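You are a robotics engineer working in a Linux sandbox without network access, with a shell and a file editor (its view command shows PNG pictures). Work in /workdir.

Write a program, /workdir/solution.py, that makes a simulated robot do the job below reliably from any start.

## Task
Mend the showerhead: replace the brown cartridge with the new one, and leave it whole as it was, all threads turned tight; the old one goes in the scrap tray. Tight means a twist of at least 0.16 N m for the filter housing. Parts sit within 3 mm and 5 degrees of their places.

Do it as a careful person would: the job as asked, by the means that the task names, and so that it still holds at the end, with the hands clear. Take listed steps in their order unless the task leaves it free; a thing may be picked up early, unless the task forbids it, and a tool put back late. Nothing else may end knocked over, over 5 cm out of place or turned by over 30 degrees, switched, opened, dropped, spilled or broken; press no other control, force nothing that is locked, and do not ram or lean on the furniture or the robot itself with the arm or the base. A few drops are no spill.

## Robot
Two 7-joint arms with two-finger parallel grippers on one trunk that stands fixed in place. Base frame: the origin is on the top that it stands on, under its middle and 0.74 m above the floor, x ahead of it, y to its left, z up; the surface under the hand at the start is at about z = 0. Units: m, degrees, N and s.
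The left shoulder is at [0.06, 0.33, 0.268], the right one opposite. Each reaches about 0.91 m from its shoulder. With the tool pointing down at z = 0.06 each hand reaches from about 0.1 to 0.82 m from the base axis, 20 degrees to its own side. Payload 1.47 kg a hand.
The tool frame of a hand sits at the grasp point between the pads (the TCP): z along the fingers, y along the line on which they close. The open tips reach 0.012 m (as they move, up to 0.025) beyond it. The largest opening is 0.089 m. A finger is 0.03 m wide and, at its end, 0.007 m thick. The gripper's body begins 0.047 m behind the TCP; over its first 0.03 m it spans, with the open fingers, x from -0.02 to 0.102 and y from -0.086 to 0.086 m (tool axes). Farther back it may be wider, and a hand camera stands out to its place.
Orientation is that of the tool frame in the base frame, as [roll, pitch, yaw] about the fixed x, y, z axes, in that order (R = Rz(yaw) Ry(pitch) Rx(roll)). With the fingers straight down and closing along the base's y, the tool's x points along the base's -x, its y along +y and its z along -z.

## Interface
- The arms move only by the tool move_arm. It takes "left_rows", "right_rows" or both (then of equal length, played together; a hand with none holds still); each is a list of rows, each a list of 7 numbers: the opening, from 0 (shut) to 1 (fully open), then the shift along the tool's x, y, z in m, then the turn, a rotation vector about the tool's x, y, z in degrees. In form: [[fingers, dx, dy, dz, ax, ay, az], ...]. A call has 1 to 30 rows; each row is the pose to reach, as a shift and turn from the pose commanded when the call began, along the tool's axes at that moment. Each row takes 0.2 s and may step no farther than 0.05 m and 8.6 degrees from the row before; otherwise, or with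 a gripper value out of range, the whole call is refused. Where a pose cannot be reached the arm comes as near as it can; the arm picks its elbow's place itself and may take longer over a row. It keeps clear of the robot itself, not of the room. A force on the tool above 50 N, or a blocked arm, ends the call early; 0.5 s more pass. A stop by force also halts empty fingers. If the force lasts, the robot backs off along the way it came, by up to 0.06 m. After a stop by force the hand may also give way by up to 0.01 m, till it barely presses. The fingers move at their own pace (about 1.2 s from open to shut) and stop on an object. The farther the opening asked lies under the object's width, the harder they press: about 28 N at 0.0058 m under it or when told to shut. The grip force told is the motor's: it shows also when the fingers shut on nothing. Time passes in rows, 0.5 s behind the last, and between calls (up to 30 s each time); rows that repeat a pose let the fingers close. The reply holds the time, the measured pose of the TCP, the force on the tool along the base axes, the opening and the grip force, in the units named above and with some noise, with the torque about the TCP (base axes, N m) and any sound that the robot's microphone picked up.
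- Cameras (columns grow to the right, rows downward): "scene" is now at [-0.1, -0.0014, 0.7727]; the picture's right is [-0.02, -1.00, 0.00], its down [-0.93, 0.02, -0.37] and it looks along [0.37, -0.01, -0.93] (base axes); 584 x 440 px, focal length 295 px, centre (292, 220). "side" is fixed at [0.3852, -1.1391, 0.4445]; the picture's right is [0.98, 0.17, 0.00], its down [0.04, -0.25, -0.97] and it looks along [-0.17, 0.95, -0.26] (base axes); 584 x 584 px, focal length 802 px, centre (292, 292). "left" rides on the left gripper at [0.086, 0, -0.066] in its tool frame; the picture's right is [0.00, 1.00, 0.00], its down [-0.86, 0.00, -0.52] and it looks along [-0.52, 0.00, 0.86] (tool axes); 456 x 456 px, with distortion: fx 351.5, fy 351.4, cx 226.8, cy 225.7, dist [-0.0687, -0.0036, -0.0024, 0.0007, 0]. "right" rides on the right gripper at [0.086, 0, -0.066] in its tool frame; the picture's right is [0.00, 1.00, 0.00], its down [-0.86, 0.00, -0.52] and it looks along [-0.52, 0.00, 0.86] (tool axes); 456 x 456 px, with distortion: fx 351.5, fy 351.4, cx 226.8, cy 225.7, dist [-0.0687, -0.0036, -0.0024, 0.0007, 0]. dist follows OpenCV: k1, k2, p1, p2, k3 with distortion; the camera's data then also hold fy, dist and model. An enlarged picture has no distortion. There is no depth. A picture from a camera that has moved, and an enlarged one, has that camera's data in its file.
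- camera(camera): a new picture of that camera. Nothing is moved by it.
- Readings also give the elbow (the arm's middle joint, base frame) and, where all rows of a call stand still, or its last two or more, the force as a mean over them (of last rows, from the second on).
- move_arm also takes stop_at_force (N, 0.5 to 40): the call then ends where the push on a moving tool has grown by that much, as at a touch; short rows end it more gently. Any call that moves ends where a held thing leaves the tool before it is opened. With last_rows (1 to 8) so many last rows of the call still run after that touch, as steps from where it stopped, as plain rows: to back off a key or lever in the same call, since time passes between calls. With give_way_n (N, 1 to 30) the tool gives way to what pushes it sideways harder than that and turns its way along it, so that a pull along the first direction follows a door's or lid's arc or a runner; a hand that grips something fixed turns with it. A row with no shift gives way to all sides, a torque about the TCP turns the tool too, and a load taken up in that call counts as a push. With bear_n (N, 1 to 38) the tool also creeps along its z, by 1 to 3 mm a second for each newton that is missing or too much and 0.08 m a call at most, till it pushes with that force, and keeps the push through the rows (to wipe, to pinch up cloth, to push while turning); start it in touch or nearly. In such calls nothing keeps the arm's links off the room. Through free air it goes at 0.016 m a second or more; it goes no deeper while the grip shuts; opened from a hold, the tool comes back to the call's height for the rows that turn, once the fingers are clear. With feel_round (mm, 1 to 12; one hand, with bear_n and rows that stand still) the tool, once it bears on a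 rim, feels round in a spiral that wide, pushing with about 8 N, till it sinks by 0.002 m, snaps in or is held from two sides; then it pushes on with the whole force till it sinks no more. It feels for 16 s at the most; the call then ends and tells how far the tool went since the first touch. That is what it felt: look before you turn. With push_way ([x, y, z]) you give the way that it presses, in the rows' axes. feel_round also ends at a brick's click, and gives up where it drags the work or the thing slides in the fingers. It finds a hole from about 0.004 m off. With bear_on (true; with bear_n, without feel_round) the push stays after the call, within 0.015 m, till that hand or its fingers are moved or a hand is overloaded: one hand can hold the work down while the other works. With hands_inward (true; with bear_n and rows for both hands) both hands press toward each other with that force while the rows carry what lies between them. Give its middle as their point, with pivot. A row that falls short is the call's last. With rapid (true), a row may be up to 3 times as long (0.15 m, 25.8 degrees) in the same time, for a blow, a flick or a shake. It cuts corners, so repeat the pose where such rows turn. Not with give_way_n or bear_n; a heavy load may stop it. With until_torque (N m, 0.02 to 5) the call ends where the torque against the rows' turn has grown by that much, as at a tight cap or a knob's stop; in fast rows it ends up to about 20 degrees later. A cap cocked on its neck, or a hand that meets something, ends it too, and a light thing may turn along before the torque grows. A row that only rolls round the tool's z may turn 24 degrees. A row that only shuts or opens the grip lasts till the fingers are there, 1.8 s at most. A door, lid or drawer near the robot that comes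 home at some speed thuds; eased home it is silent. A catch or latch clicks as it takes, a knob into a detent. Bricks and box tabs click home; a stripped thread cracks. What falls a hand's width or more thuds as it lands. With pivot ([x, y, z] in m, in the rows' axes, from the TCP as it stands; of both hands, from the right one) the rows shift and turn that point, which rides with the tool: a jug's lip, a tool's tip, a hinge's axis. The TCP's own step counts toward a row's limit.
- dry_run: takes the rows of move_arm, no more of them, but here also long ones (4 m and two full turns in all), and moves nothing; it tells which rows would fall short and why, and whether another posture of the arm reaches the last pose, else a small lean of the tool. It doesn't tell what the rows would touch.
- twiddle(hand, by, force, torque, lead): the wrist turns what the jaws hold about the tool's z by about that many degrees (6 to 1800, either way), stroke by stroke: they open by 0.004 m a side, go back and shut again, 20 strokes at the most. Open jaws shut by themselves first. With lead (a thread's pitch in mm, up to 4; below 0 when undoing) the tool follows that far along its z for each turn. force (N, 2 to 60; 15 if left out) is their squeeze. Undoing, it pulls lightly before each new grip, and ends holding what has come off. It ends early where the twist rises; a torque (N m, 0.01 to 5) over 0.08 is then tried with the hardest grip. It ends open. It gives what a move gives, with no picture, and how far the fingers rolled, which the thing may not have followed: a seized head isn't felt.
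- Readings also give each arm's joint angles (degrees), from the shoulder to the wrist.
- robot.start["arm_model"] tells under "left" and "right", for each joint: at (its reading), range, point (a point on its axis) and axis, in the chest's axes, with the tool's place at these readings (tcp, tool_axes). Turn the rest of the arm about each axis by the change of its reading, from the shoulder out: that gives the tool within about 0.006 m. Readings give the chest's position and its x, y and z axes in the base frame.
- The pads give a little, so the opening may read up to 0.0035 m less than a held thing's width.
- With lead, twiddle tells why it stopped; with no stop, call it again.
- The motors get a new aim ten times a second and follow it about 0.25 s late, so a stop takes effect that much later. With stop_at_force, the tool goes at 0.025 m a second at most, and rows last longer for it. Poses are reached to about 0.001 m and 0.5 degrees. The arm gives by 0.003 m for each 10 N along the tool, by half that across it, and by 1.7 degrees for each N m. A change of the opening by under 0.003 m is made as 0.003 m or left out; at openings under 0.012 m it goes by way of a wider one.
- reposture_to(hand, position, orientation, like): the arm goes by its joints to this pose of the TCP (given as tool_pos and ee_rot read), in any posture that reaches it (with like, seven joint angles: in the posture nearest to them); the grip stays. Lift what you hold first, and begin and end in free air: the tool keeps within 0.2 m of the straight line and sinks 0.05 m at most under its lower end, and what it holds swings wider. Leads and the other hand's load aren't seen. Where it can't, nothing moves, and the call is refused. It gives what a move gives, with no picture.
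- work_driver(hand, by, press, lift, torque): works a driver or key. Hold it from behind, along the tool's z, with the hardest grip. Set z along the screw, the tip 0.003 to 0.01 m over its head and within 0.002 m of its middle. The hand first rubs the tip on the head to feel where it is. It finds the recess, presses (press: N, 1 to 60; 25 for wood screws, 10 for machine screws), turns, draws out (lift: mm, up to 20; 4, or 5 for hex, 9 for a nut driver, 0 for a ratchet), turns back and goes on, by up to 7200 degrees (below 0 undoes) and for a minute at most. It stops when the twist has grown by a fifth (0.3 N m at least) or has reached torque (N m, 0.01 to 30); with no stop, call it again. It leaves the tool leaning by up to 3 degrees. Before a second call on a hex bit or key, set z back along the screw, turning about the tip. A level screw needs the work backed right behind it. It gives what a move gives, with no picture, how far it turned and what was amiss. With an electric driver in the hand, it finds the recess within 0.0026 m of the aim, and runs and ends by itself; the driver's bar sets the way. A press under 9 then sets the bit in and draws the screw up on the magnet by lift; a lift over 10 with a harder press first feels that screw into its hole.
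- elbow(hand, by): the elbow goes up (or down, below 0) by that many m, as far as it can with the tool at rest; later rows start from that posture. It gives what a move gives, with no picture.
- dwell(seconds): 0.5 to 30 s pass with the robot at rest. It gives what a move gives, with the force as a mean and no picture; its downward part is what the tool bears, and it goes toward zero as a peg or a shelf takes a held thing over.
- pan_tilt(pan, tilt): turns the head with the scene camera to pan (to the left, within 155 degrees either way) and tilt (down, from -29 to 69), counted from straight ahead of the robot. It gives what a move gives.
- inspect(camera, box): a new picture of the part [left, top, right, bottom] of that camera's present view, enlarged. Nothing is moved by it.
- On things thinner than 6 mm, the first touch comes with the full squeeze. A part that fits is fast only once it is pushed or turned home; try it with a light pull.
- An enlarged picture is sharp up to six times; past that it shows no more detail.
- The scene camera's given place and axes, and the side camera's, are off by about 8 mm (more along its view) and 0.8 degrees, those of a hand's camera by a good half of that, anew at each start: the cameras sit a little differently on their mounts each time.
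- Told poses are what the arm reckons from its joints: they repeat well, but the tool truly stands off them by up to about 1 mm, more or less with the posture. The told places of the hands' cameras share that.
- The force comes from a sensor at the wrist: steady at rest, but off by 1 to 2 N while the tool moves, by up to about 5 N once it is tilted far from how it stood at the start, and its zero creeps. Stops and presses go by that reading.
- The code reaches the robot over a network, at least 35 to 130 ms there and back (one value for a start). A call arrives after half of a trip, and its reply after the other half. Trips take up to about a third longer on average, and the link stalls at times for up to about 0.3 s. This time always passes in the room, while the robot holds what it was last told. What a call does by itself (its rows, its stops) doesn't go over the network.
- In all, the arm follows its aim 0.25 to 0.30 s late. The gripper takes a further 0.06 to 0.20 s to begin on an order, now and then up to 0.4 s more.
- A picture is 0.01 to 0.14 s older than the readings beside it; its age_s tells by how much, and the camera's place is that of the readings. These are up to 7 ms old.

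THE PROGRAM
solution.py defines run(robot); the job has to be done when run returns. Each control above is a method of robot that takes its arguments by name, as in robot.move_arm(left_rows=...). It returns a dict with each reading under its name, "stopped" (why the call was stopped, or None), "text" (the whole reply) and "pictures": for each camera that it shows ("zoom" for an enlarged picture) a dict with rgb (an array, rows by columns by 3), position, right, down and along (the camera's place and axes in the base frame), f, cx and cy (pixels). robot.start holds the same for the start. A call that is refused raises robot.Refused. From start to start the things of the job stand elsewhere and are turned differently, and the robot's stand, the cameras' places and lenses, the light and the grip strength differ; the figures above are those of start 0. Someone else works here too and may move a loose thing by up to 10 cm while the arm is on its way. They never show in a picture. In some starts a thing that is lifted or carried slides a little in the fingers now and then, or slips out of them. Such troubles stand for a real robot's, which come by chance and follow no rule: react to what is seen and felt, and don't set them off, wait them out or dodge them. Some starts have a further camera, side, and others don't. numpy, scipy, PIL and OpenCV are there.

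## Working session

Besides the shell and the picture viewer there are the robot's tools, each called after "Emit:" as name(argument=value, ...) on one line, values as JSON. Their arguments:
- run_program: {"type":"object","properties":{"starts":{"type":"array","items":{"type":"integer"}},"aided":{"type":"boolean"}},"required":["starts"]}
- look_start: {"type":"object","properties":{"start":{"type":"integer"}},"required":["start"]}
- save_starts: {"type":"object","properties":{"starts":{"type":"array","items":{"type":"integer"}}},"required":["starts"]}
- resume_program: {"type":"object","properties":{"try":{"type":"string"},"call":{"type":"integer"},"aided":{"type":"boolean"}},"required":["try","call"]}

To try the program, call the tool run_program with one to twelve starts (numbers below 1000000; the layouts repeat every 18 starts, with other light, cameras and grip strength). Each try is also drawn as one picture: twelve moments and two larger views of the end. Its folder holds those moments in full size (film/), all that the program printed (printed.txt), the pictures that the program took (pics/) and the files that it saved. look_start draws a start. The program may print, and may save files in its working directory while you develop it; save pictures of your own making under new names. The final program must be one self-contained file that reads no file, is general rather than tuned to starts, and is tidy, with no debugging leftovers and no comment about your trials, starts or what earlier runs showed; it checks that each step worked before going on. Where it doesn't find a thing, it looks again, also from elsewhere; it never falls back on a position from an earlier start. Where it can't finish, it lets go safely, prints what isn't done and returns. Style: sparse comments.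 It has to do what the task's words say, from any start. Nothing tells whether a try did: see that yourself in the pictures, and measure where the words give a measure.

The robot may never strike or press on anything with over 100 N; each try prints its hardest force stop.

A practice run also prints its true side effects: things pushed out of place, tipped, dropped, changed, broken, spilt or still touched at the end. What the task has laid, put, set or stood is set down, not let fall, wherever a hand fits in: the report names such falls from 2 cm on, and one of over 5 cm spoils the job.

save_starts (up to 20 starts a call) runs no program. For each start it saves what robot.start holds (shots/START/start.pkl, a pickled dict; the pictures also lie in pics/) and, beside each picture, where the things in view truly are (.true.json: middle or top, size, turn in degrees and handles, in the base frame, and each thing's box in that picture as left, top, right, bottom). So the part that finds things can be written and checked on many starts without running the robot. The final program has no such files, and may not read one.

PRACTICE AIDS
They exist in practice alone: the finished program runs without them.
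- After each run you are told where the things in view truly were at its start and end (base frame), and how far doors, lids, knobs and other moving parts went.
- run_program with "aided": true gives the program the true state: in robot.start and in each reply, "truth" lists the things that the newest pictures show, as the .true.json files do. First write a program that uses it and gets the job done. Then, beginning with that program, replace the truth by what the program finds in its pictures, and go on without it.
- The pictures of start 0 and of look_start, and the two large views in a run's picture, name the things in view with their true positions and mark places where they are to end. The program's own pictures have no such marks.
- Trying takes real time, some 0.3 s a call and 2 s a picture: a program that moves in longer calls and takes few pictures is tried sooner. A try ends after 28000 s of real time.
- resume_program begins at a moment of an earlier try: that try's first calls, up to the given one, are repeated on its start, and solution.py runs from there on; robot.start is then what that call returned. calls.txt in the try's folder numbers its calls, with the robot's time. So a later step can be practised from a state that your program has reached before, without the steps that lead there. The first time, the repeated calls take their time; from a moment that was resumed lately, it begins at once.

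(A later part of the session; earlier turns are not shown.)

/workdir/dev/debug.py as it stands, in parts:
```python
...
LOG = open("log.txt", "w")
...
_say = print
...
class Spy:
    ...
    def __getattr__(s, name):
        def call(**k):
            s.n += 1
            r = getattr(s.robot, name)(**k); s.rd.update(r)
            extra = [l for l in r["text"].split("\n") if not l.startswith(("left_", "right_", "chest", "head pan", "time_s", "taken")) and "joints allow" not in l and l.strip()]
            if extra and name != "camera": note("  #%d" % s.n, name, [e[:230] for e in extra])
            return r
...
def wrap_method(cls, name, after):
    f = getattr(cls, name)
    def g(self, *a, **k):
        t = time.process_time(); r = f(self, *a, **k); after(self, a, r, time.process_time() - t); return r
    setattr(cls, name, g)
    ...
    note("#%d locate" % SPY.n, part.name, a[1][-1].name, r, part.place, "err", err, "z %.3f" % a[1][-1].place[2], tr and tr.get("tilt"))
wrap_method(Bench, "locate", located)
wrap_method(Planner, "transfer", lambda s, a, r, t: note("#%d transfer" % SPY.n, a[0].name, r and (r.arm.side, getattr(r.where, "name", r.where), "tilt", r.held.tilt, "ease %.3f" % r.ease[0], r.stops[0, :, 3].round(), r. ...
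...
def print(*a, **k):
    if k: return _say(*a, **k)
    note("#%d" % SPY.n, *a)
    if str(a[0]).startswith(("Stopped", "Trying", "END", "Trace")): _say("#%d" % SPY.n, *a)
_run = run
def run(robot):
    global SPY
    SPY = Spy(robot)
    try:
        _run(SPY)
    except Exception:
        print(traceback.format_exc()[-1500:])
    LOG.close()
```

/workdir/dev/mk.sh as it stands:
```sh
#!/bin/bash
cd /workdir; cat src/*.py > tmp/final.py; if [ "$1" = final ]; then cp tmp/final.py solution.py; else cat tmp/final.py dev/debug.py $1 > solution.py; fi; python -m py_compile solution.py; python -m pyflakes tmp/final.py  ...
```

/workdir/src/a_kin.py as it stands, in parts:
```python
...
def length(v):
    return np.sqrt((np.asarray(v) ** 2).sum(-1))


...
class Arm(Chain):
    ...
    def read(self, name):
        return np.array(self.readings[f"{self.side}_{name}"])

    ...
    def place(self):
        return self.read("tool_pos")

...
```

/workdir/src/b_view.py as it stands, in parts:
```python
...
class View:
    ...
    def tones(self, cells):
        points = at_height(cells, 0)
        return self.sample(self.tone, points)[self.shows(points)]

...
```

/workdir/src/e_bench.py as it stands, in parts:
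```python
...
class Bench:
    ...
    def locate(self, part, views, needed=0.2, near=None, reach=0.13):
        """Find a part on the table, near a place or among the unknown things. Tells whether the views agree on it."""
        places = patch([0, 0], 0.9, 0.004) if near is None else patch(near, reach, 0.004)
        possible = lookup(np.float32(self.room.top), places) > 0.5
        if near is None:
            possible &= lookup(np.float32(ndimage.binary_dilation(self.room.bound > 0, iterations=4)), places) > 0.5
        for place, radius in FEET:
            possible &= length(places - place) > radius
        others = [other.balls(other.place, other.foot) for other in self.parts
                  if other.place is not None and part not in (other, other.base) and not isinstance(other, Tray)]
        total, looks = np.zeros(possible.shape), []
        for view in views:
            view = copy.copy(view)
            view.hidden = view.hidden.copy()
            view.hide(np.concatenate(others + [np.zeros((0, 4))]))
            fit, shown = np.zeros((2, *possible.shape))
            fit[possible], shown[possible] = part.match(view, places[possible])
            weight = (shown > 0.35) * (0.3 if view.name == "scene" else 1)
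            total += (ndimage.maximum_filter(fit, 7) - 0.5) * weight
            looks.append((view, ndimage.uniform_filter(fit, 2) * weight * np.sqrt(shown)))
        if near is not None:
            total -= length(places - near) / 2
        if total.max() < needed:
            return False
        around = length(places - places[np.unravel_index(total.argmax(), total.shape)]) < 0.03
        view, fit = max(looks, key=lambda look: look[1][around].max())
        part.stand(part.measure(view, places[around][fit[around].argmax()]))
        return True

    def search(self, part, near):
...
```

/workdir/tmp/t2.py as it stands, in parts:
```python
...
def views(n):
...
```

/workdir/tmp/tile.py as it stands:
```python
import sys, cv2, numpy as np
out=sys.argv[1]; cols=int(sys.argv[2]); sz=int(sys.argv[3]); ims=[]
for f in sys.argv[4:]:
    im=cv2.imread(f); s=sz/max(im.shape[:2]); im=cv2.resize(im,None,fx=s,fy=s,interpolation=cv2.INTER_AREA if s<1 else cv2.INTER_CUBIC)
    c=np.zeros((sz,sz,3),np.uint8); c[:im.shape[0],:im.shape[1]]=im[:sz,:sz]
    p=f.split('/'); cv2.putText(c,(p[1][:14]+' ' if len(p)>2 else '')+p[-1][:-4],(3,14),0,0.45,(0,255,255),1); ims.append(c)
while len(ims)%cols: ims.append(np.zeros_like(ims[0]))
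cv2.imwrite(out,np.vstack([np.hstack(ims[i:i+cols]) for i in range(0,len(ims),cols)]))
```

Emit:
run_program(starts=[11], aided=true)

```text
start 11: the program ran to its end; ended at 249 s after 170 calls; force stops 0; side effects: none; picture: runs/028_start11/film.png
truly, at the start (base frame, m): spray head middle [0.161, -0.027, 0.028], turned -90.0 degrees; new cartridge middle [0.182, -0.245, 0.027], turned -173.0 degrees; filter housing middle [0.161, -0.027, 0.088], turned -90.0 degrees; scrap tray top [0.227, 0.148, 0.004], turned -90.0 degrees; leaflet middle [0.473, -0.22, 0.133], turned -108.0 degrees; pen pot middle [0.365, 0.13, 0.05], turned -97.0 degrees; scrap tray middle [0.227, 0.148, 0.011], turned -90.0 degrees
truly, at the end (base frame, m): spray head middle [0.161, -0.027, 0.028], turned -83.0 degrees; new cartridge middle [0.182, -0.245, 0.027], turned -173.0 degrees; filter housing middle [0.161, -0.027, 0.097], turned 83.0 degrees; scrap tray top [0.227, 0.148, 0.004], turned -90.0 degrees; scrap tray middle [0.227, 0.148, 0.011], turned -90.0 degrees; pen pot middle [0.365, 0.13, 0.05], turned -97.0 degrees; leaflet middle [0.473, -0.22, 0.133], turned -108.0 degrees
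#121 Trying again: the filter housing has moved.
#142 Trying again: the filter housing has moved.
#146 Trying again: no hand can get at the filter housing.
#150 Trying again: no hand can get at the filter housing.
#154 Trying again: no hand can get at the filter housing.
#158 Trying again: no hand can get at the filter housing.
#162 Trying again: no hand can get at the filter housing.
#166 Trying again: no hand can get at the filter housing.
#170 Stopped: the filter housing could not be moved. Not done: take off the filter housing; take off the strainer and the vitamin cartridge; pull out the brown cartridge; put the brown cartridge in the scrap tray; put in the new cartridge; press the new cartridge home; put back the vitamin cartridge and the strainer; put on the filter housing; screw the filter housing tight; stand the showerhead in its place.
```

```bash
cd /workdir && cut -c1-250 $(ls -d runs/*_start11 | tail -1)/log.txt | tail -n +8
```

```text
#38 locate spray head left True [ 0.1596 -0.024 ] err [-1.4  3. ] z 0.480 0
#38 locate scrap tray left True [0.226 0.152] err [-1.  4.] z 0.480 None
#38 locate new cartridge left True [ 0.1798 -0.246 ] err [-2.2 -1. ] z 0.480 0
#38 bench [ 0.16  -0.024] [ 0.1596 -0.024 ] 0.021 1
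#39 route left 2 0.1s
#44 begin left [  0.1592  -0.024    0.1907 -84.1     -0.    ] dq 0.0 ease 0.017 150
#45 locate spray head left True [ 0.1608 -0.0276] err [-0.2 -0.6] z 0.260 0
#47 locate spray head left True [ 0.161  -0.0272] err [ 0.  -0.2] z 0.229 0
  #61 move_arm ["stopped in row 11 (left hand): the force on the tool changed by as much as was asked; the commanded pose now lies on the row's line, as far along as the tool got"]
#66 break 0.1316 0.14 [ 0.   2.9 15.9]
#110 transfer filter housing ('left', array([ 0.08, -0.16]), 'tilt', 0, 'ease 0.022', array([60., 60., 60., 42., 24., 24., 24.]), array([0.19  , 0.1085, 0.176 , 0.176 , 0.176 , 0.055 , 0.19  ])) 4.1s
#111 route right 3 0.7s
#116 route left 2 0.1s
#118 begin left [ 0.1612 -0.0271  0.1904 59.9998  0.1   ] dq 1.0 ease 0.022 
#119 locate spray head left True [ 0.161  -0.0262] err [0.  0.8] z 0.259 0
#121 locate spray head left True [ 0.1244 -0.0968] err [-36.6 -69.8] z 0.235 0
#121 Trying again: the filter housing has moved.
#125 transfer filter housing ('left', array([ 0.02, -0.18]), 'tilt', 0, 'ease 0.017', array([336., 336., 336., 336., 336., 336., 336.]), array([0.19  , 0.1085, 0.176 , 0.176 , 0.176 , 0.055 , 0.19  ])) 1.9s
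#126 route right 2 0.1s
#127 route left 3 0.5s
#133 begin left [  0.1246  -0.0972   0.1907 -24.      -0.    ] dq 4.0 ease 0.017 
#134 locate spray head left True [ 0.1616 -0.0274] err [ 0.6 -0.4] z 0.260 0
#134 transfer filter housing ('left', array([ 0.08, -0.16]), 'tilt', 0, 'ease 0.022', array([336., 336., 336., 324., 312., 312., 312.]), array([0.19  , 0.1085, 0.176 , 0.176 , 0.176 , 0.055 , 0.19  ])) 4.2s
#135 route left 2 0.1s
#137 begin left [  0.1617  -0.0277   0.1897 -24.101    0.2   ] dq 3.0 ease 0.022 
#138 locate spray head left True [ 0.1614 -0.0272] err [ 0.4 -0.2] z 0.258 0
#142 locate spray head left True [0.0876 0.003 ] err [-73.4  30. ] z 0.234 0
#142 Trying again: the filter housing has moved.
#146 transfer filter housing None 1.2s
#146 Trying again: no hand can get at the filter housing.
#150 transfer filter housing None 0.9s
#150 Trying again: no hand can get at the filter housing.
#154 transfer filter housing None 0.9s
#154 Trying again: no hand can get at the filter housing.
#158 transfer filter housing None 1.0s
#158 Trying again: no hand can get at the filter housing.
#162 transfer filter housing None 1.3s
#162 Trying again: no hand can get at the filter housing.
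#166 transfer filter housing None 1.2s
#166 Trying again: no hand can get at the filter housing.
#170 Stopped: the filter housing could not be moved. Not done: take off the filter housing; take off the strainer and the vitamin cartridge; pull out the brown cartridge; put the brown cartridge in the scrap tray; put in the new cartridge; press the 
```

```bash
cd /workdir && ls runs/028_start11/pics | tr '\n' ' ' | cut -c1-900; python tmp/tile.py tmp/t.png 3 456 runs/028_start11/pics/{047,121,142}_left.png; sed -n '118,122p' runs/028_start11/calls.txt | cut -c1-250
```

```text
000_left.json 000_left.png 000_right.json 000_right.png 000_scene.json 000_scene.png 000_side.json 000_side.png 002_scene.json 002_scene.png 004_scene.json 004_scene.png 006_scene.json 006_scene.png 008_scene.json 008_scene.png 010_scene.json 010_scene.png 015_left.json 015_left.png 018_right.json 018_right.png 023_left.json 023_left.png 028_left.json 028_left.png 033_left.json 033_left.png 038_right.json 038_right.png 044_left.json 044_left.png 053_left.json 053_left.png 055_left.json 055_left.png 142_left.json 142_left.png 144_left.json 144_left.png 159_left.json 159_left.png 163_left.json 163_left.png 168_left.json 168_left.png 
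118 190.5 s move_arm
119 190.5 s camera
120 191.4 s move_arm
121 191.4 s camera
122 192.5 s move_arm[ WARN:0@0.007] global loadsave.cpp:275 findDecoder imread_('runs/028_start11/pics/047_left.png'): can't open/read file: check file path/integrity
Traceback (most recent call last):
  File "/workdir/tmp/tile.py", line 4, in <module>
    im=cv2.imread(f); s=sz/max(im.shape[:2]); im=cv2.resize(im,None,fx=s,fy=s,interpolation=cv2.INTER_AREA if s<1 else cv2.INTER_CUBIC)
                               ^^^^^^^^
AttributeError: 'NoneType' object has no attribute 'shape'
```

View /workdir/tmp/t.png

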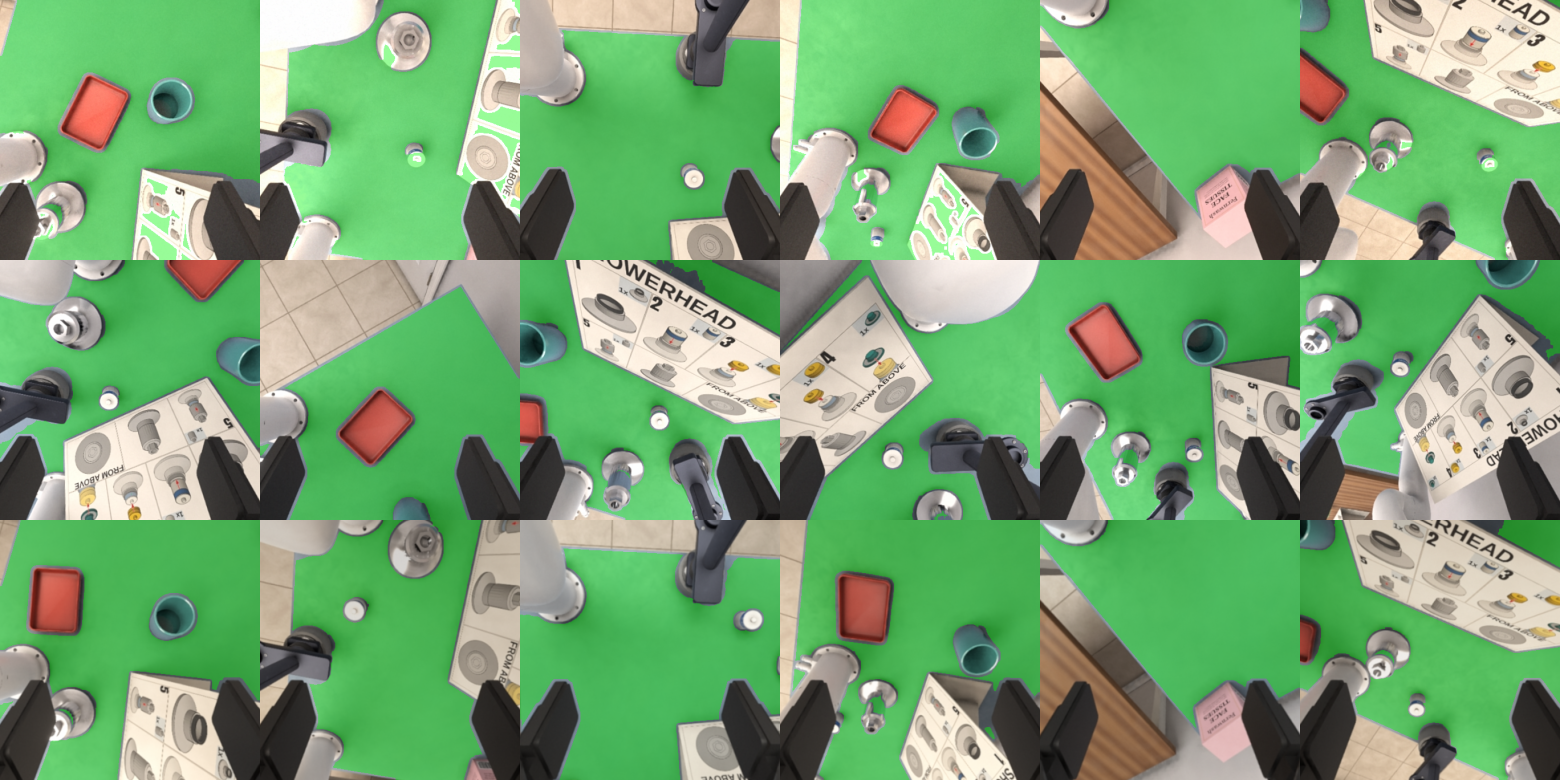

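```bash
cd /workdir && python tmp/tile.py tmp/t.png 3 400 runs/028_start11/pics/{055,144,168}_left.png
```

```text
(no output)
```

View /workdir/tmp/t.png

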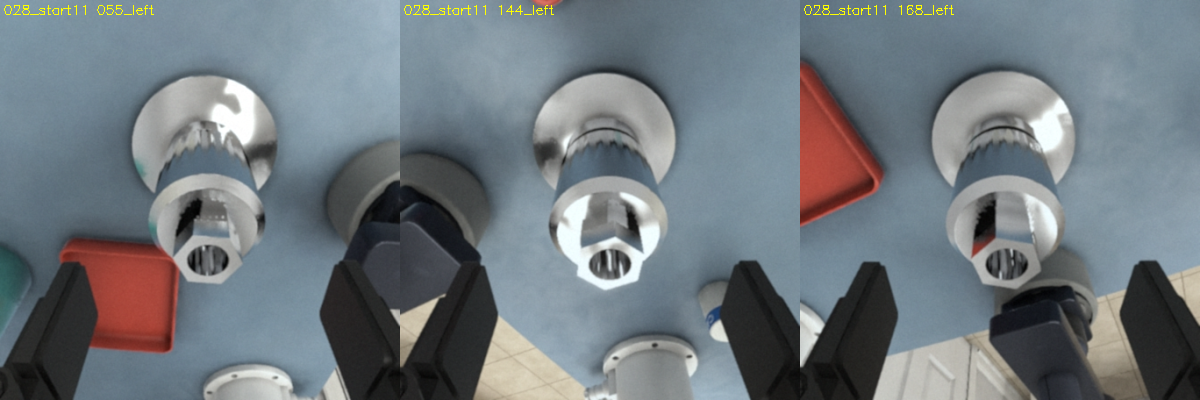

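```bash
cd /workdir && python - <<'E'
s=open('src/e_bench.py').read()
s=s.replace('''        if near is not None:
            total -= length(places - near) / 2
        if total.max() < needed:
            return False
''','''        if total.max() < needed:
            return False
        if near is not None:
            # The top of a tall thing looks like a larger one farther off.
            doubt = 8 * np.minimum(length(places - near), 0.03) + 2.5 * length(places - views[-1].place[:2])
            total = np.where(total < needed, -9, total - doubt)
''')
open('src/e_bench.py','w').write(s)
s=open('dev/debug.py').read()
s=s.replace('''wrap_method(Bench, "locate", located)''','''    if len(a[1]) < 4:
        v = a[1][-1]
        LOOKS.append(dict(n=SPY.n, name=part.name, foot=part.foot, found=r, place=part.place, rgb=np.uint8(v.rgb.clip(0, 255)), hidden=np.packbits(v.hidden > 0.5), cam=(v.name, v.lens, v.place, v.axes),
                          tone=self.tones.get(v.name), truth=SPY.rd.get("truth"), arms={x.side: (x.pose, x.held and x.held.part.name) for x in self.arms}))
LOOKS = []
wrap_method(Bench, "locate", located)''')
s=s.replace("    LOG.close()","    LOG.close(); pickle.dump(LOOKS, open('looks.pkl', 'wb'))")
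s=s.replace('''if extra and name != "camera": note''','''extra = [e for e in extra if "changed by as much as was asked" not in e]
            if extra and name != "camera": note''')
s=s.replace('''_say("#%d" % SPY.n, *a)''','''_say("#%d" % SPY.n, str(a[0]).split(" Not done")[0], *a[1:])''')
open('dev/debug.py','w').write(s)
E
dev/mk.sh
```

```text
1389 tmp/final.py
```

Emit:
run_program(starts=[11], aided=true)

```text
start 11: the program ran to its end; ended at 656 s after 321 calls; force stops 0; side effects: none; picture: runs/029_start11/film.png
truly, at the start (base frame, m): spray head middle [0.161, -0.027, 0.028], turned -90.0 degrees; new cartridge middle [0.182, -0.245, 0.027], turned -173.0 degrees; filter housing middle [0.161, -0.027, 0.088], turned -90.0 degrees; scrap tray top [0.227, 0.148, 0.004], turned -90.0 degrees; leaflet middle [0.473, -0.22, 0.133], turned -108.0 degrees; pen pot middle [0.365, 0.13, 0.05], turned -97.0 degrees; scrap tray middle [0.227, 0.148, 0.011], turned -90.0 degrees
truly, at the end (base frame, m): spray head middle [0.16, -0.028, 0.028], turned -73.0 degrees; new cartridge middle [0.182, -0.245, 0.027], turned -173.0 degrees; vitamin cartridge middle [0.078, -0.14, 0.012], turned -145.0 degrees; strainer middle [0.078, -0.14, 0.026], turned -145.0 degrees; filter housing middle [0.199, -0.141, 0.044], turned 73.0 degrees; brown cartridge middle [0.231, 0.164, 0.031], turned 154.0 degrees; scrap tray top [0.227, 0.148, 0.004], turned -90.0 degrees
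#226 Trying again: the left arm could not make way.
#228 Trying again: the left arm could not make way.
#230 Trying again: the left arm could not make way.
#232 Trying again: the left arm could not make way.
#234 Trying again: the left arm could not make way.
#236 Trying again: the left arm could not make way.
#271 Trying again: the left arm found no route.
#277 Trying again: the left arm found no route.
#283 Trying again: the left arm found no route.
#289 Trying again: the left arm found no route.
#297 Trying again: the left arm found no route.
#303 Trying again: the left arm found no route.
#310 Trying again: the left arm found no route.
#317 Trying again: the left arm found no route.
#321 Stopped: the new cartridge could not be moved.
```

```bash
cd /workdir && sed 's/array//g; s/  */ /g' $(ls -d runs/*_start11 | tail -1)/log.txt | cut -c1-210 | tail -n +16 | grep -v route
```

```text
#68 break 0.1316 -0.08 [-1. 5.3 16.9]
#112 transfer filter housing ('left', ([ 0.08, -0.16]), 'tilt', 0, 'ease 0.022', ([60., 60., 60., 42., 24., 24., 24.]), ([0.19 , 0.1085, 0.176 , 0.176 , 0.176 , 0.055 , 0.19 ])) 4.9s
#120 begin left [ 0.1608 -0.0276 0.1902 60.2 -0. ] dq 1.0 ease 0.022 
#121 locate spray head left True [ 0.1606 -0.027 ] err [0.6 1. ] z 0.259 0
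#125 locate spray head left True [ 0.1604 -0.027 ] err [0.4 1. ] z 0.236 0
#129 transfer filter housing ('left', ([ 0.2 , -0.14]), 'tilt', 0, 'ease 0.020', ([60., 60., 54., 48., 48., 48.]), ([0.1085, 0.176 , 0.176 , 0.176 , 0.055 , 0.19 ])) 0.1s
#147 landed filter housing 0.0 [0.5 0.7 3.6]
#150 transfer vitamin cartridge ('left', ([ 0.08, -0.14]), 'tilt', 0, 'ease 0.027', ([ 24., 24., 24., -12., -48., -48., -48.]), ([0.19 , 0.0985, 0.1195, 0.1195, 0.1195, 0.0265, 0.19 ])) 4.8s
#155 begin left [ 0.1606 -0.027 0.1896 24.2002 -0.1 ] dq 1.0 ease 0.027 
#156 locate spray head left True [ 0.1608 -0.0272] err [0.8 0.8] z 0.259 0
#160 locate spray head left True [ 0.1606 -0.0268] err [0.6 1.2] z 0.208 0
#165 transfer vitamin cartridge ('left', ([ 0.08, -0.14]), 'tilt', 0, 'ease 0.027', ([ 24., 24., -12., -48., -48., -48.]), ([0.0985, 0.1195, 0.1195, 0.1195, 0.0265, 0.19 ])) 0.1s
#181 landed vitamin cartridge -0.4 [ 0.1 -0.3 3.8]
#196 begin right [ 0.1553 -0.0293 0.1898 204.0776 15.0002] dq 2.0 ease 0.016 
#197 locate spray head right True [ 0.1604 -0.028 ] err [0.4 0. ] z 0.226 0
#202 begin left [ 0.2481 -0.0082 0.1599 11.9 44.9 ] dq 0.0 ease 0.016 
#203 locate spray head right True [ 0.1604 -0.0278] err [0.4 0.2] z 0.226 0
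#214 fork 0.0422 [ 0. -0.4 7.8]
#218 gap 0.0411 [-0.2 -0.3 0.8]
#219 pull [ 0.7 0.5 -6.9] [-0.2 -0.4 7.2]
#220 pulled [-0.1 0.6 -0.8] [-0.1 -0.6 6.9] 0.0411
#226 transfer brown cartridge ('right', 'scrap tray', 'tilt', 15.0, 'ease 0.015', ([204., 204., 138., 72., 72., 72.]), ([0.1643, 0.1815, 0.1815, 0.1815, 0.0645, 0.19 ])) 0.1s
#226 Trying again: the left arm could not make way.
#228 transfer brown cartridge ('right', 'scrap tray', 'tilt', 15.0, 'ease 0.015', ([204., 204., 138., 72., 72., 72.]), ([0.1643, 0.1815, 0.1815, 0.1815, 0.0645, 0.19 ])) 0.1s
#228 Trying again: the left arm could not make way.
#230 transfer brown cartridge ('right', 'scrap tray', 'tilt', 15.0, 'ease 0.015', ([204., 204., 138., 72., 72., 72.]), ([0.1643, 0.1815, 0.1815, 0.1815, 0.0645, 0.19 ])) 0.1s
#230 Trying again: the left arm could not make way.
#232 transfer brown cartridge ('right', 'scrap tray', 'tilt', 15.0, 'ease 0.015', ([204., 204., 138., 72., 72., 72.]), ([0.1643, 0.1815, 0.1815, 0.1815, 0.0645, 0.19 ])) 0.1s
#232 Trying again: the left arm could not make way.
#234 transfer brown cartridge ('right', 'scrap tray', 'tilt', 15.0, 'ease 0.015', ([204., 204., 138., 72., 72., 72.]), ([0.1643, 0.1815, 0.1815, 0.1815, 0.0645, 0.19 ])) 0.1s
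#234 Trying again: the left arm could not make way.
#236 transfer brown cartridge ('right', 'scrap tray', 'tilt', 15.0, 'ease 0.015', ([204., 204., 138., 72., 72., 72.]), ([0.1643, 0.1815, 0.1815, 0.1815, 0.0645, 0.19 ])) 0.1s
#236 Trying again: the left arm could not make way.
#238 transfer brown cartridge ('right', 'scrap tray', 'tilt', 15.0, 'ease 0.015', ([204., 204., 138., 72., 72., 72.]), ([0.1643, 0.1815, 0.1815, 0.1815, 0.0645, 0.19 ])) 0.1s
#249 locate scrap tray right True [0.2316 0.1627] err [ 4.6 14.7] z 0.218 None
#260 landed brown cartridge 0.6 [0. 0.6 3.4]
#264 transfer new cartridge ('left', 'spray head', 'tilt', 0, 'ease 0.008', ([348., 348., 348., 354., 360., 360., 360.]), ([0.19 , 0.056, 0.127, 0.127, 0.127, 0.08 , 0.19 ])) 1.5s
#275 transfer new cartridge ('left', 'spray head', 'tilt', 0, 'ease 0.008', ([348., 348., 348., 354., 360., 360., 360.]), ([0.19 , 0.056, 0.127, 0.127, 0.127, 0.08 , 0.19 ])) 1.5s
#281 transfer new cartridge ('left', 'spray head', 'tilt', 0, 'ease 0.008', ([348., 348., 348., 354., 360., 360., 360.]), ([0.19 , 0.056, 0.127, 0.127, 0.127, 0.08 , 0.19 ])) 1.9s
#287 transfer new cartridge ('left', 'spray head', 'tilt', 0, 'ease 0.008', ([348., 348., 348., 354., 360., 360., 360.]), ([0.19 , 0.056, 0.127, 0.127, 0.127, 0.08 , 0.19 ])) 1.8s
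#293 transfer new cartridge ('left', 'spray head', 'tilt', 0, 'ease 0.008', ([348., 348., 348., 354., 360., 360., 360.]), ([0.19 , 0.056, 0.127, 0.127, 0.127, 0.08 , 0.19 ])) 1.4s
#301 transfer new cartridge ('left', 'spray head', 'tilt', 0, 'ease 0.008', ([348., 348., 348., 354., 360., 360., 360.]), ([0.19 , 0.056, 0.127, 0.127, 0.127, 0.08 , 0.19 ])) 1.4s
#307 transfer new cartridge ('left', 'spray head', 'tilt', 0, 'ease 0.008', ([348., 348., 348., 354., 360., 360., 360.]), ([0.19 , 0.056, 0.127, 0.127, 0.127, 0.08 , 0.19 ])) 1.6s
#314 transfer new cartridge ('left', 'spray head', 'tilt', 0, 'ease 0.008', ([348., 348., 348., 354., 360., 360., 360.]), ([0.19 , 0.056, 0.127, 0.127, 0.127, 0.08 , 0.19 ])) 2.0s
#321 Stopped: the new cartridge could not be moved. Not done: put in the new cartridge; press the new cartridge home; put back the vitamin cartridge and the strainer; put on the filter housing; screw the filter
```

```bash
cd /workdir && wc -l src/*.py && cat src/a_kin.py
```

```text
  321 src/a_kin.py
  160 src/b_view.py
  104 src/c_parts.py
  326 src/d_plan.py
  259 src/e_bench.py
  219 src/f_job.py
 1389 total
"""Replace the showerhead's brown cartridge with the new one and put the old one in the scrap tray."""
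import copy
import itertools
import math

import cv2
import numpy as np
from scipy import ndimage
from scipy.optimize import least_squares
from scipy.sparse.csgraph import dijkstra
from scipy.spatial.transform import Rotation


class Trouble(Exception):
    """A step did not go as planned."""


class Stuck(Trouble):
    """A part did not come off."""


# ---------------------------------------------------------------- geometry
# A pose is [x, y, z, yaw, tilt]: the TCP, the heading of the hand camera's side and the wrist's lean that way.

def spin(axis, deg):
    a = np.radians(np.asarray(deg, float))
    i, j = (axis + 1) % 3, (axis + 2) % 3
    R = np.zeros(a.shape + (3, 3))
    R[..., axis, axis] = 1
    R[..., i, i] = R[..., j, j] = np.cos(a)
    R[..., j, i] = np.sin(a)
    R[..., i, j] = -R[..., j, i]
    return R


def apply(R, v):
    return (R @ np.asarray(v, float)[..., None])[..., 0]


def flip(R):
    return np.swapaxes(R, -1, -2)


def length(v):
    return np.sqrt((np.asarray(v) ** 2).sum(-1))


def unit(v):
    return v / np.maximum(length(v), 1e-9)[..., None]


def wrap(deg):
    return (deg + 180) % 360 - 180


def heading(deg):
    return np.stack([np.cos(np.radians(deg)), np.sin(np.radians(deg))], -1)


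def at_height(xy, z):
    xy = np.asarray(xy, float)
    shape = np.broadcast_shapes(xy.shape[:-1], np.shape(z))
    return np.concatenate([np.broadcast_to(xy, shape + (2,)), np.broadcast_to(z, shape)[..., None]], -1)


def patch(centre, reach, step):
    steps = np.arange(-round(reach / step), round(reach / step) + 1) * step
    return np.stack(np.meshgrid(steps, steps, indexing="ij"), -1) + centre


def pose_at(place, z, yaw, tilt=0.0, back=0.0):
    """The pose over a place, drawn back toward the camera's side."""
    x, y = np.moveaxis(place + back * heading(yaw), -1, 0)
    return np.stack(np.broadcast_arrays(x, y, z, yaw, tilt), -1)


def attitude(pose):
    return spin(2, pose[..., 3]) @ np.diag([1.0, -1, -1]) @ spin(1, -pose[..., 4])


def between(a, b, step, turn):
    """Evenly spaced poses after a, up to b."""
    d = np.asarray(b, float) - a
    count = max(1, math.ceil(max(length(d[..., :3]).max() / step, length(d[..., 3:]).max() / turn)))
    return [a + d * (i + 1) / count for i in range(count)]


def beads(*capsules):
    """Balls [x, y, z, radius] that fill capsules (end, end, radius)."""
    balls = []
    for a, b, r in capsules:
        count = 1 + math.ceil(math.dist(a, b) / max(r, 0.025))
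        balls += [[*p, r] for p in np.linspace(a, b, count)]
    return np.array(balls)


def gap_to(balls, others):
    """The gap from each ball to the nearest of the others."""
    p, o = balls[..., :3].reshape(-1, 3).astype(np.float32), others[:, :3].astype(np.float32)
    squares = (p * p).sum(1)[:, None] + (o * o).sum(1) - 2 * p @ o.T
    gaps = (np.sqrt(np.maximum(squares, 0)) - others[:, 3].astype(np.float32)).min(1)
    return gaps.reshape(balls.shape[:-1]) - balls[..., 3]


# ---------------------------------------------------------------- the robot's build

OPENING, PALM = 0.089, 0.047
GIVE = np.array([0.00015, 0.00015, 0.0003])
UPPER, FORE, WRIST = np.array([0.0525, 0, 0.293]), np.array([-0.0775, 0, 0.3425]), np.array([-0.076, 0, 0.2468])
TOOL = np.diag([-1.0, -1, 1])
CAMERA, CAMERA_AXES = np.array([0.086, 0, -0.066]), np.array([[0, 1, 0], [-0.86, 0, -0.52], [-0.52, 0, 0.86]])
LINKS = {
    1: beads(((0, .075, 0), (0, .075, .11), .05), ((0, .035, .12), (0, 0, .12), .048), ((0, 0, .17), (0, 0, .17), .048)),
    2: beads(((0, 0, .22), (.026, 0, .256), .048), ((.0525, 0, .293), (.0525, -.08, .293), .047)),
    3: beads(((-.026, -.08, .032), (-.052, -.08, .065), .045), ((-.0775, -.08, .097), (-.0775, 0, .107), .045)),
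    4: beads(((0, 0, -.19), (0, 0, -.105), .044), ((0, .013, -.07), (0, .04, 0), .04)),
    5: beads(((0, 0, 0), (-.038, 0, 0), .042), ((-.076, 0, -.015), (-.076, 0, .085), .04)),
}
HAND = beads(*[((0, s * .018, -.13), (0, s * .018, -.08), .034) for s in (1, -1)],
             *[((0, s * .067, -.06), (0, s * .052, -.041), .014) for s in (1, -1)],
             ((.091, 0, -.084), (.091, 0, -.084), .021), ((-.043, 0, -.09), (-.043, 0, -.112), .022),
             *[((0, s * .04, -.016), (0, s * .038, .008), .014) for s in (1, -1)])
FINGER_BALLS = 4
PEDESTALS = [((.06, y, .03), (.06, y, .28), .05) for y in (.33, -.33)]
MAST = [((0, 0, 0), (0, 0, .04), .048), ((-.07, 0, .1), (.045, 0, .1), .03), ((0, 0, .1), (-.16, 0, .72), .03)]
TRUNK = beads(*PEDESTALS, *MAST)
FEET = [((.06, .33), .065), ((.06, -.33), .065), ((0, 0), .06), ((.045, 0), .04)]
TRUNK_BERTH = beads(*[(a, b, r + .022) for a, b, r in PEDESTALS], *MAST)


class Chain:
    """Kinematics of one arm, for arrays of postures."""

    def __init__(self, side, limits):
        self.side, self.limits = side, np.array(limits)
        self.sign = -1 if side == "left" else 1
        self.shoulder = np.array([0.06, -0.33 * self.sign, 0.268])
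        self.shells = {k: b * [1, self.sign, 1, 1] for k, b in LINKS.items()} | {6: HAND * [-1, -1, 1, 1]}
        self.link = np.concatenate([[k] * len(b) for k, b in self.shells.items()])

    def frames(self, q):
        R, o, turns, origins = np.eye(3), self.shoulder + np.zeros(q.shape[:-1] + (3,)), [], []
        for i in range(7):
            o = o + R @ {3: UPPER, 4: FORE, 6: WRIST}.get(i, np.zeros(3))
            R = R @ (spin(1, q[..., i]) if i % 2 else spin(2, self.sign * q[..., i]))
            turns.append(R)
            origins.append(o)
        return turns, origins

    def tool(self, q):
        turns, origins = self.frames(q)
        return origins[6], turns[6] @ TOOL

    def balls(self, q):
        turns, origins = self.frames(q)
        centres = np.concatenate([origins[k][..., None, :] + b[:, :3] @ flip(turns[k]) for k, b in self.shells.items()], -2)
        radii = np.concatenate([b[:, 3:] for b in self.shells.values()])
        return np.concatenate([centres, np.broadcast_to(radii, centres.shape[:-1] + (1,))], -1)

    def slack(self, q):
        return np.minimum(q - self.limits[:, 0], self.limits[:, 1] - q).min(-1)

    def postures(self, poses, step=6):
        """The postures that reach the poses, each with the number of its pose."""
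        q7 = np.arange(-156, 157, step, dtype=float)
        R6 = (attitude(poses) @ TOOL)[:, None] @ spin(2, -self.sign * q7)
        d = poses[:, None, :3] - R6 @ WRIST - self.shoulder
        lu, lf = length(UPPER), length(FORE)
        with np.errstate(invalid="ignore", divide="ignore"):
            q4 = np.arccos(((d * d).sum(-1) - lu ** 2 - lf ** 2) / (2 * lu * lf))
            q4 += math.atan2(UPPER[0], UPPER[2]) - math.atan2(FORE[0], FORE[2])
            bend = spin(1, np.degrees(q4))
            e1 = unit(UPPER + bend @ FORE)
            e2 = np.broadcast_to([0.0, 1, 0], e1.shape)
            e3, E1 = np.cross(e1, e2), unit(d)
            k = (E1 * R6[..., 1]).sum(-1)
            n = unit(R6[..., 1] - k[..., None] * E1)
            swivel = np.arccos(-(bend[..., 2] * e1).sum(-1) * k / ((bend[..., 2] * e3).sum(-1) * np.sqrt(1 - k * k)))
        found = []
        for way in (1, -1):
            E3 = np.cos(swivel)[..., None] * n + way * np.sin(swivel)[..., None] * np.cross(E1, n)
            S = np.stack([E1, np.cross(E3, E1), E3], -1) @ np.stack([e1, e2, e3], -2)
            M = flip(S @ bend) @ R6
            for lean in (1, -1):
                found.append(np.degrees(np.stack([
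                    self.sign * np.arctan2(lean * S[..., 1, 2], lean * S[..., 0, 2]),
                    lean * np.arccos(np.clip(S[..., 2, 2], -1, 1)),
                    self.sign * np.arctan2(lean * S[..., 2, 1], -lean * S[..., 2, 0]), q4,
                    self.sign * np.arctan2(-M[..., 0, 1], M[..., 1, 1]), np.arctan2(-M[..., 2, 0], M[..., 2, 2]),
                    np.radians(q7) + 0 * q4], -1)))
        q = np.concatenate(found, 1)
        usable = self.slack(q) > 10
        return q[usable], np.nonzero(usable)[0]

    def follow(self, q, pose):
        """The posture that a short straight move to the pose ends in."""
        p, R = pose[..., :3], attitude(pose)
        for _ in range(2):
            turns, origins = self.frames(q)
            axes = np.stack([turns[i][..., 1] if i % 2 else self.sign * turns[i][..., 2] for i in range(7)], -2)
            J = flip(np.concatenate([np.cross(axes, origins[6][..., None, :] - np.stack(origins, -2)), axes], -1))
            error = np.concatenate([p - origins[6], 0.5 * np.cross(flip(turns[6] @ TOOL), flip(R)).sum(-2)], -1)
            q = q + np.degrees(apply(flip(J), np.linalg.solve(J @ flip(J) + 1e-5 * np.eye(6), error[..., None])[..., 0]))
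        return q


class Arm(Chain):
    """One arm of the robot, with the pose that it was last told."""

    def __init__(self, robot, readings, side):
        super().__init__(side, robot.start["arm_model"][side]["range"])
        self.robot, self.readings = robot, readings
        self.opening, self.pose, self.held = OPENING, np.zeros(5), None
        self.tare()

    def read(self, name):
        return np.array(self.readings[f"{self.side}_{name}"])

    @property
    def q(self):
        return self.read("joint angles")

    @property
    def place(self):
        return self.read("tool_pos")

    @property
    def turn(self):
        return Rotation.from_euler("xyz", self.read("ee_rot"), degrees=True).as_matrix()

    @property
    def force(self):
        return self.read("force") - self.zero

    @property
    def body(self):
        return np.concatenate([self.balls(self.q), self.held.balls(self.pose) if self.held else np.zeros((0, 4))])

    def call(self, control, **arguments):
        try:
            reply = getattr(self.robot, control)(**arguments)
        except self.robot.Refused as refusal:
            raise Trouble(f"{control} was refused: {refusal}") from None
        self.readings.update(reply)
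        return reply

    def tare(self):
        """Take the present force and pose as those of a hand in free air."""
        self.zero = self.read("force")
        self.sync()

    def sync(self):
        self.aim = self.turn
        yaw = math.degrees(math.atan2(self.aim[0, 1], -self.aim[1, 1]))
        tilt = math.degrees(math.atan2(-self.aim[2, 0], -self.aim[2, 2]))
        place = self.place - self.force * GIVE
        self.pose = np.array([*place, self.pose[3] + wrap(yaw - self.pose[3]), tilt])

    def go(self, goal, step=0.025, turn=8.0, **guard):
        """Move in a straight line. Tells whether the hand got there without a stop."""
        poses = between(self.pose, goal, step, turn)
        batch = int(160 / max(turn, 8))
        for i in range(0, len(poses), batch):
            rows = [[self.opening / OPENING, *(self.aim.T @ (p[:3] - self.pose[:3])).tolist(),
                     *Rotation.from_matrix(self.aim.T @ attitude(p)).as_rotvec(degrees=True).tolist()]
                    for p in poses[i:i + batch]]
            reply = self.call("move_arm", **{f"{self.side}_rows": rows}, **guard)
            self.pose = poses[i:i + batch][-1]
            self.aim = attitude(self.pose)
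            if reply["stopped"] or "short" in reply["text"]:
                self.sync()
                return False
        return True

    def shift(self, x=0.0, y=0.0, z=0.0, yaw=0.0, **options):
        return self.go(self.pose + [x, y, z, yaw, 0], **options)

    def level(self, z, **options):
        return self.shift(z=z - self.pose[2], **options)

    def reach(self, goal, **options):
        """Move through free air and take out what error is left."""
        goal = goal + [0, 0, 0, 360 * round((self.pose[3] - goal[3]) / 360), 0]
        for _ in range(3):
            if not self.go(goal, **options):
                raise Trouble(f"the {self.side} hand was stopped on its way")
            self.tare()
            if length(self.place - goal[:3]) < 0.0005:
                return

    def bear(self, force, lowest):
        """Press down with a force, giving way sideways. Tells whether it was met above the lowest height."""
        for _ in range(20):
            missing = force - self.force[2]
            if abs(missing) < 0.8 + 0.08 * force:
                return True
            if missing > 0 and self.place[2] < lowest:
                break
            sink = np.clip(0.9 * GIVE[2] * missing, -0.003, 0.003)
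            self.shift(*0.6 * GIVE[:2] * self.force[:2], -max(sink, 0.002) if self.force[2] < 1 else -sink)
        return False

    def land(self, z, force):
        """Come down gently on something near the height z; gives the height at which it bears the force."""
        if self.level(min(z + 0.014, self.pose[2]), step=0.005, stop_at_force=5):
            self.level(z - 0.004, step=0.0015, stop_at_force=3)
        return self.place[2] if self.bear(force, z - 0.006) else -1.0

    def grip(self, opening):
        """Drive the fingers to an opening; gives the gap that they come to."""
        self.opening = opening
        self.call("move_arm", **{f"{self.side}_rows": [[opening / OPENING, 0, 0, 0, 0, 0, 0]] * 2})
        return float(self.read("finger_gap"))

    def repose(self, q):
        place, turn = self.tool(q)
        angles = Rotation.from_matrix(turn).as_euler("xyz", degrees=True)
        reply = self.call("reposture_to", hand=self.side, position=place.tolist(), orientation=angles.tolist(), like=q.tolist())
        self.tare()
        if reply["stopped"]:
            raise Trouble(f"the {self.side} arm was stopped: {reply['stopped']}")
```

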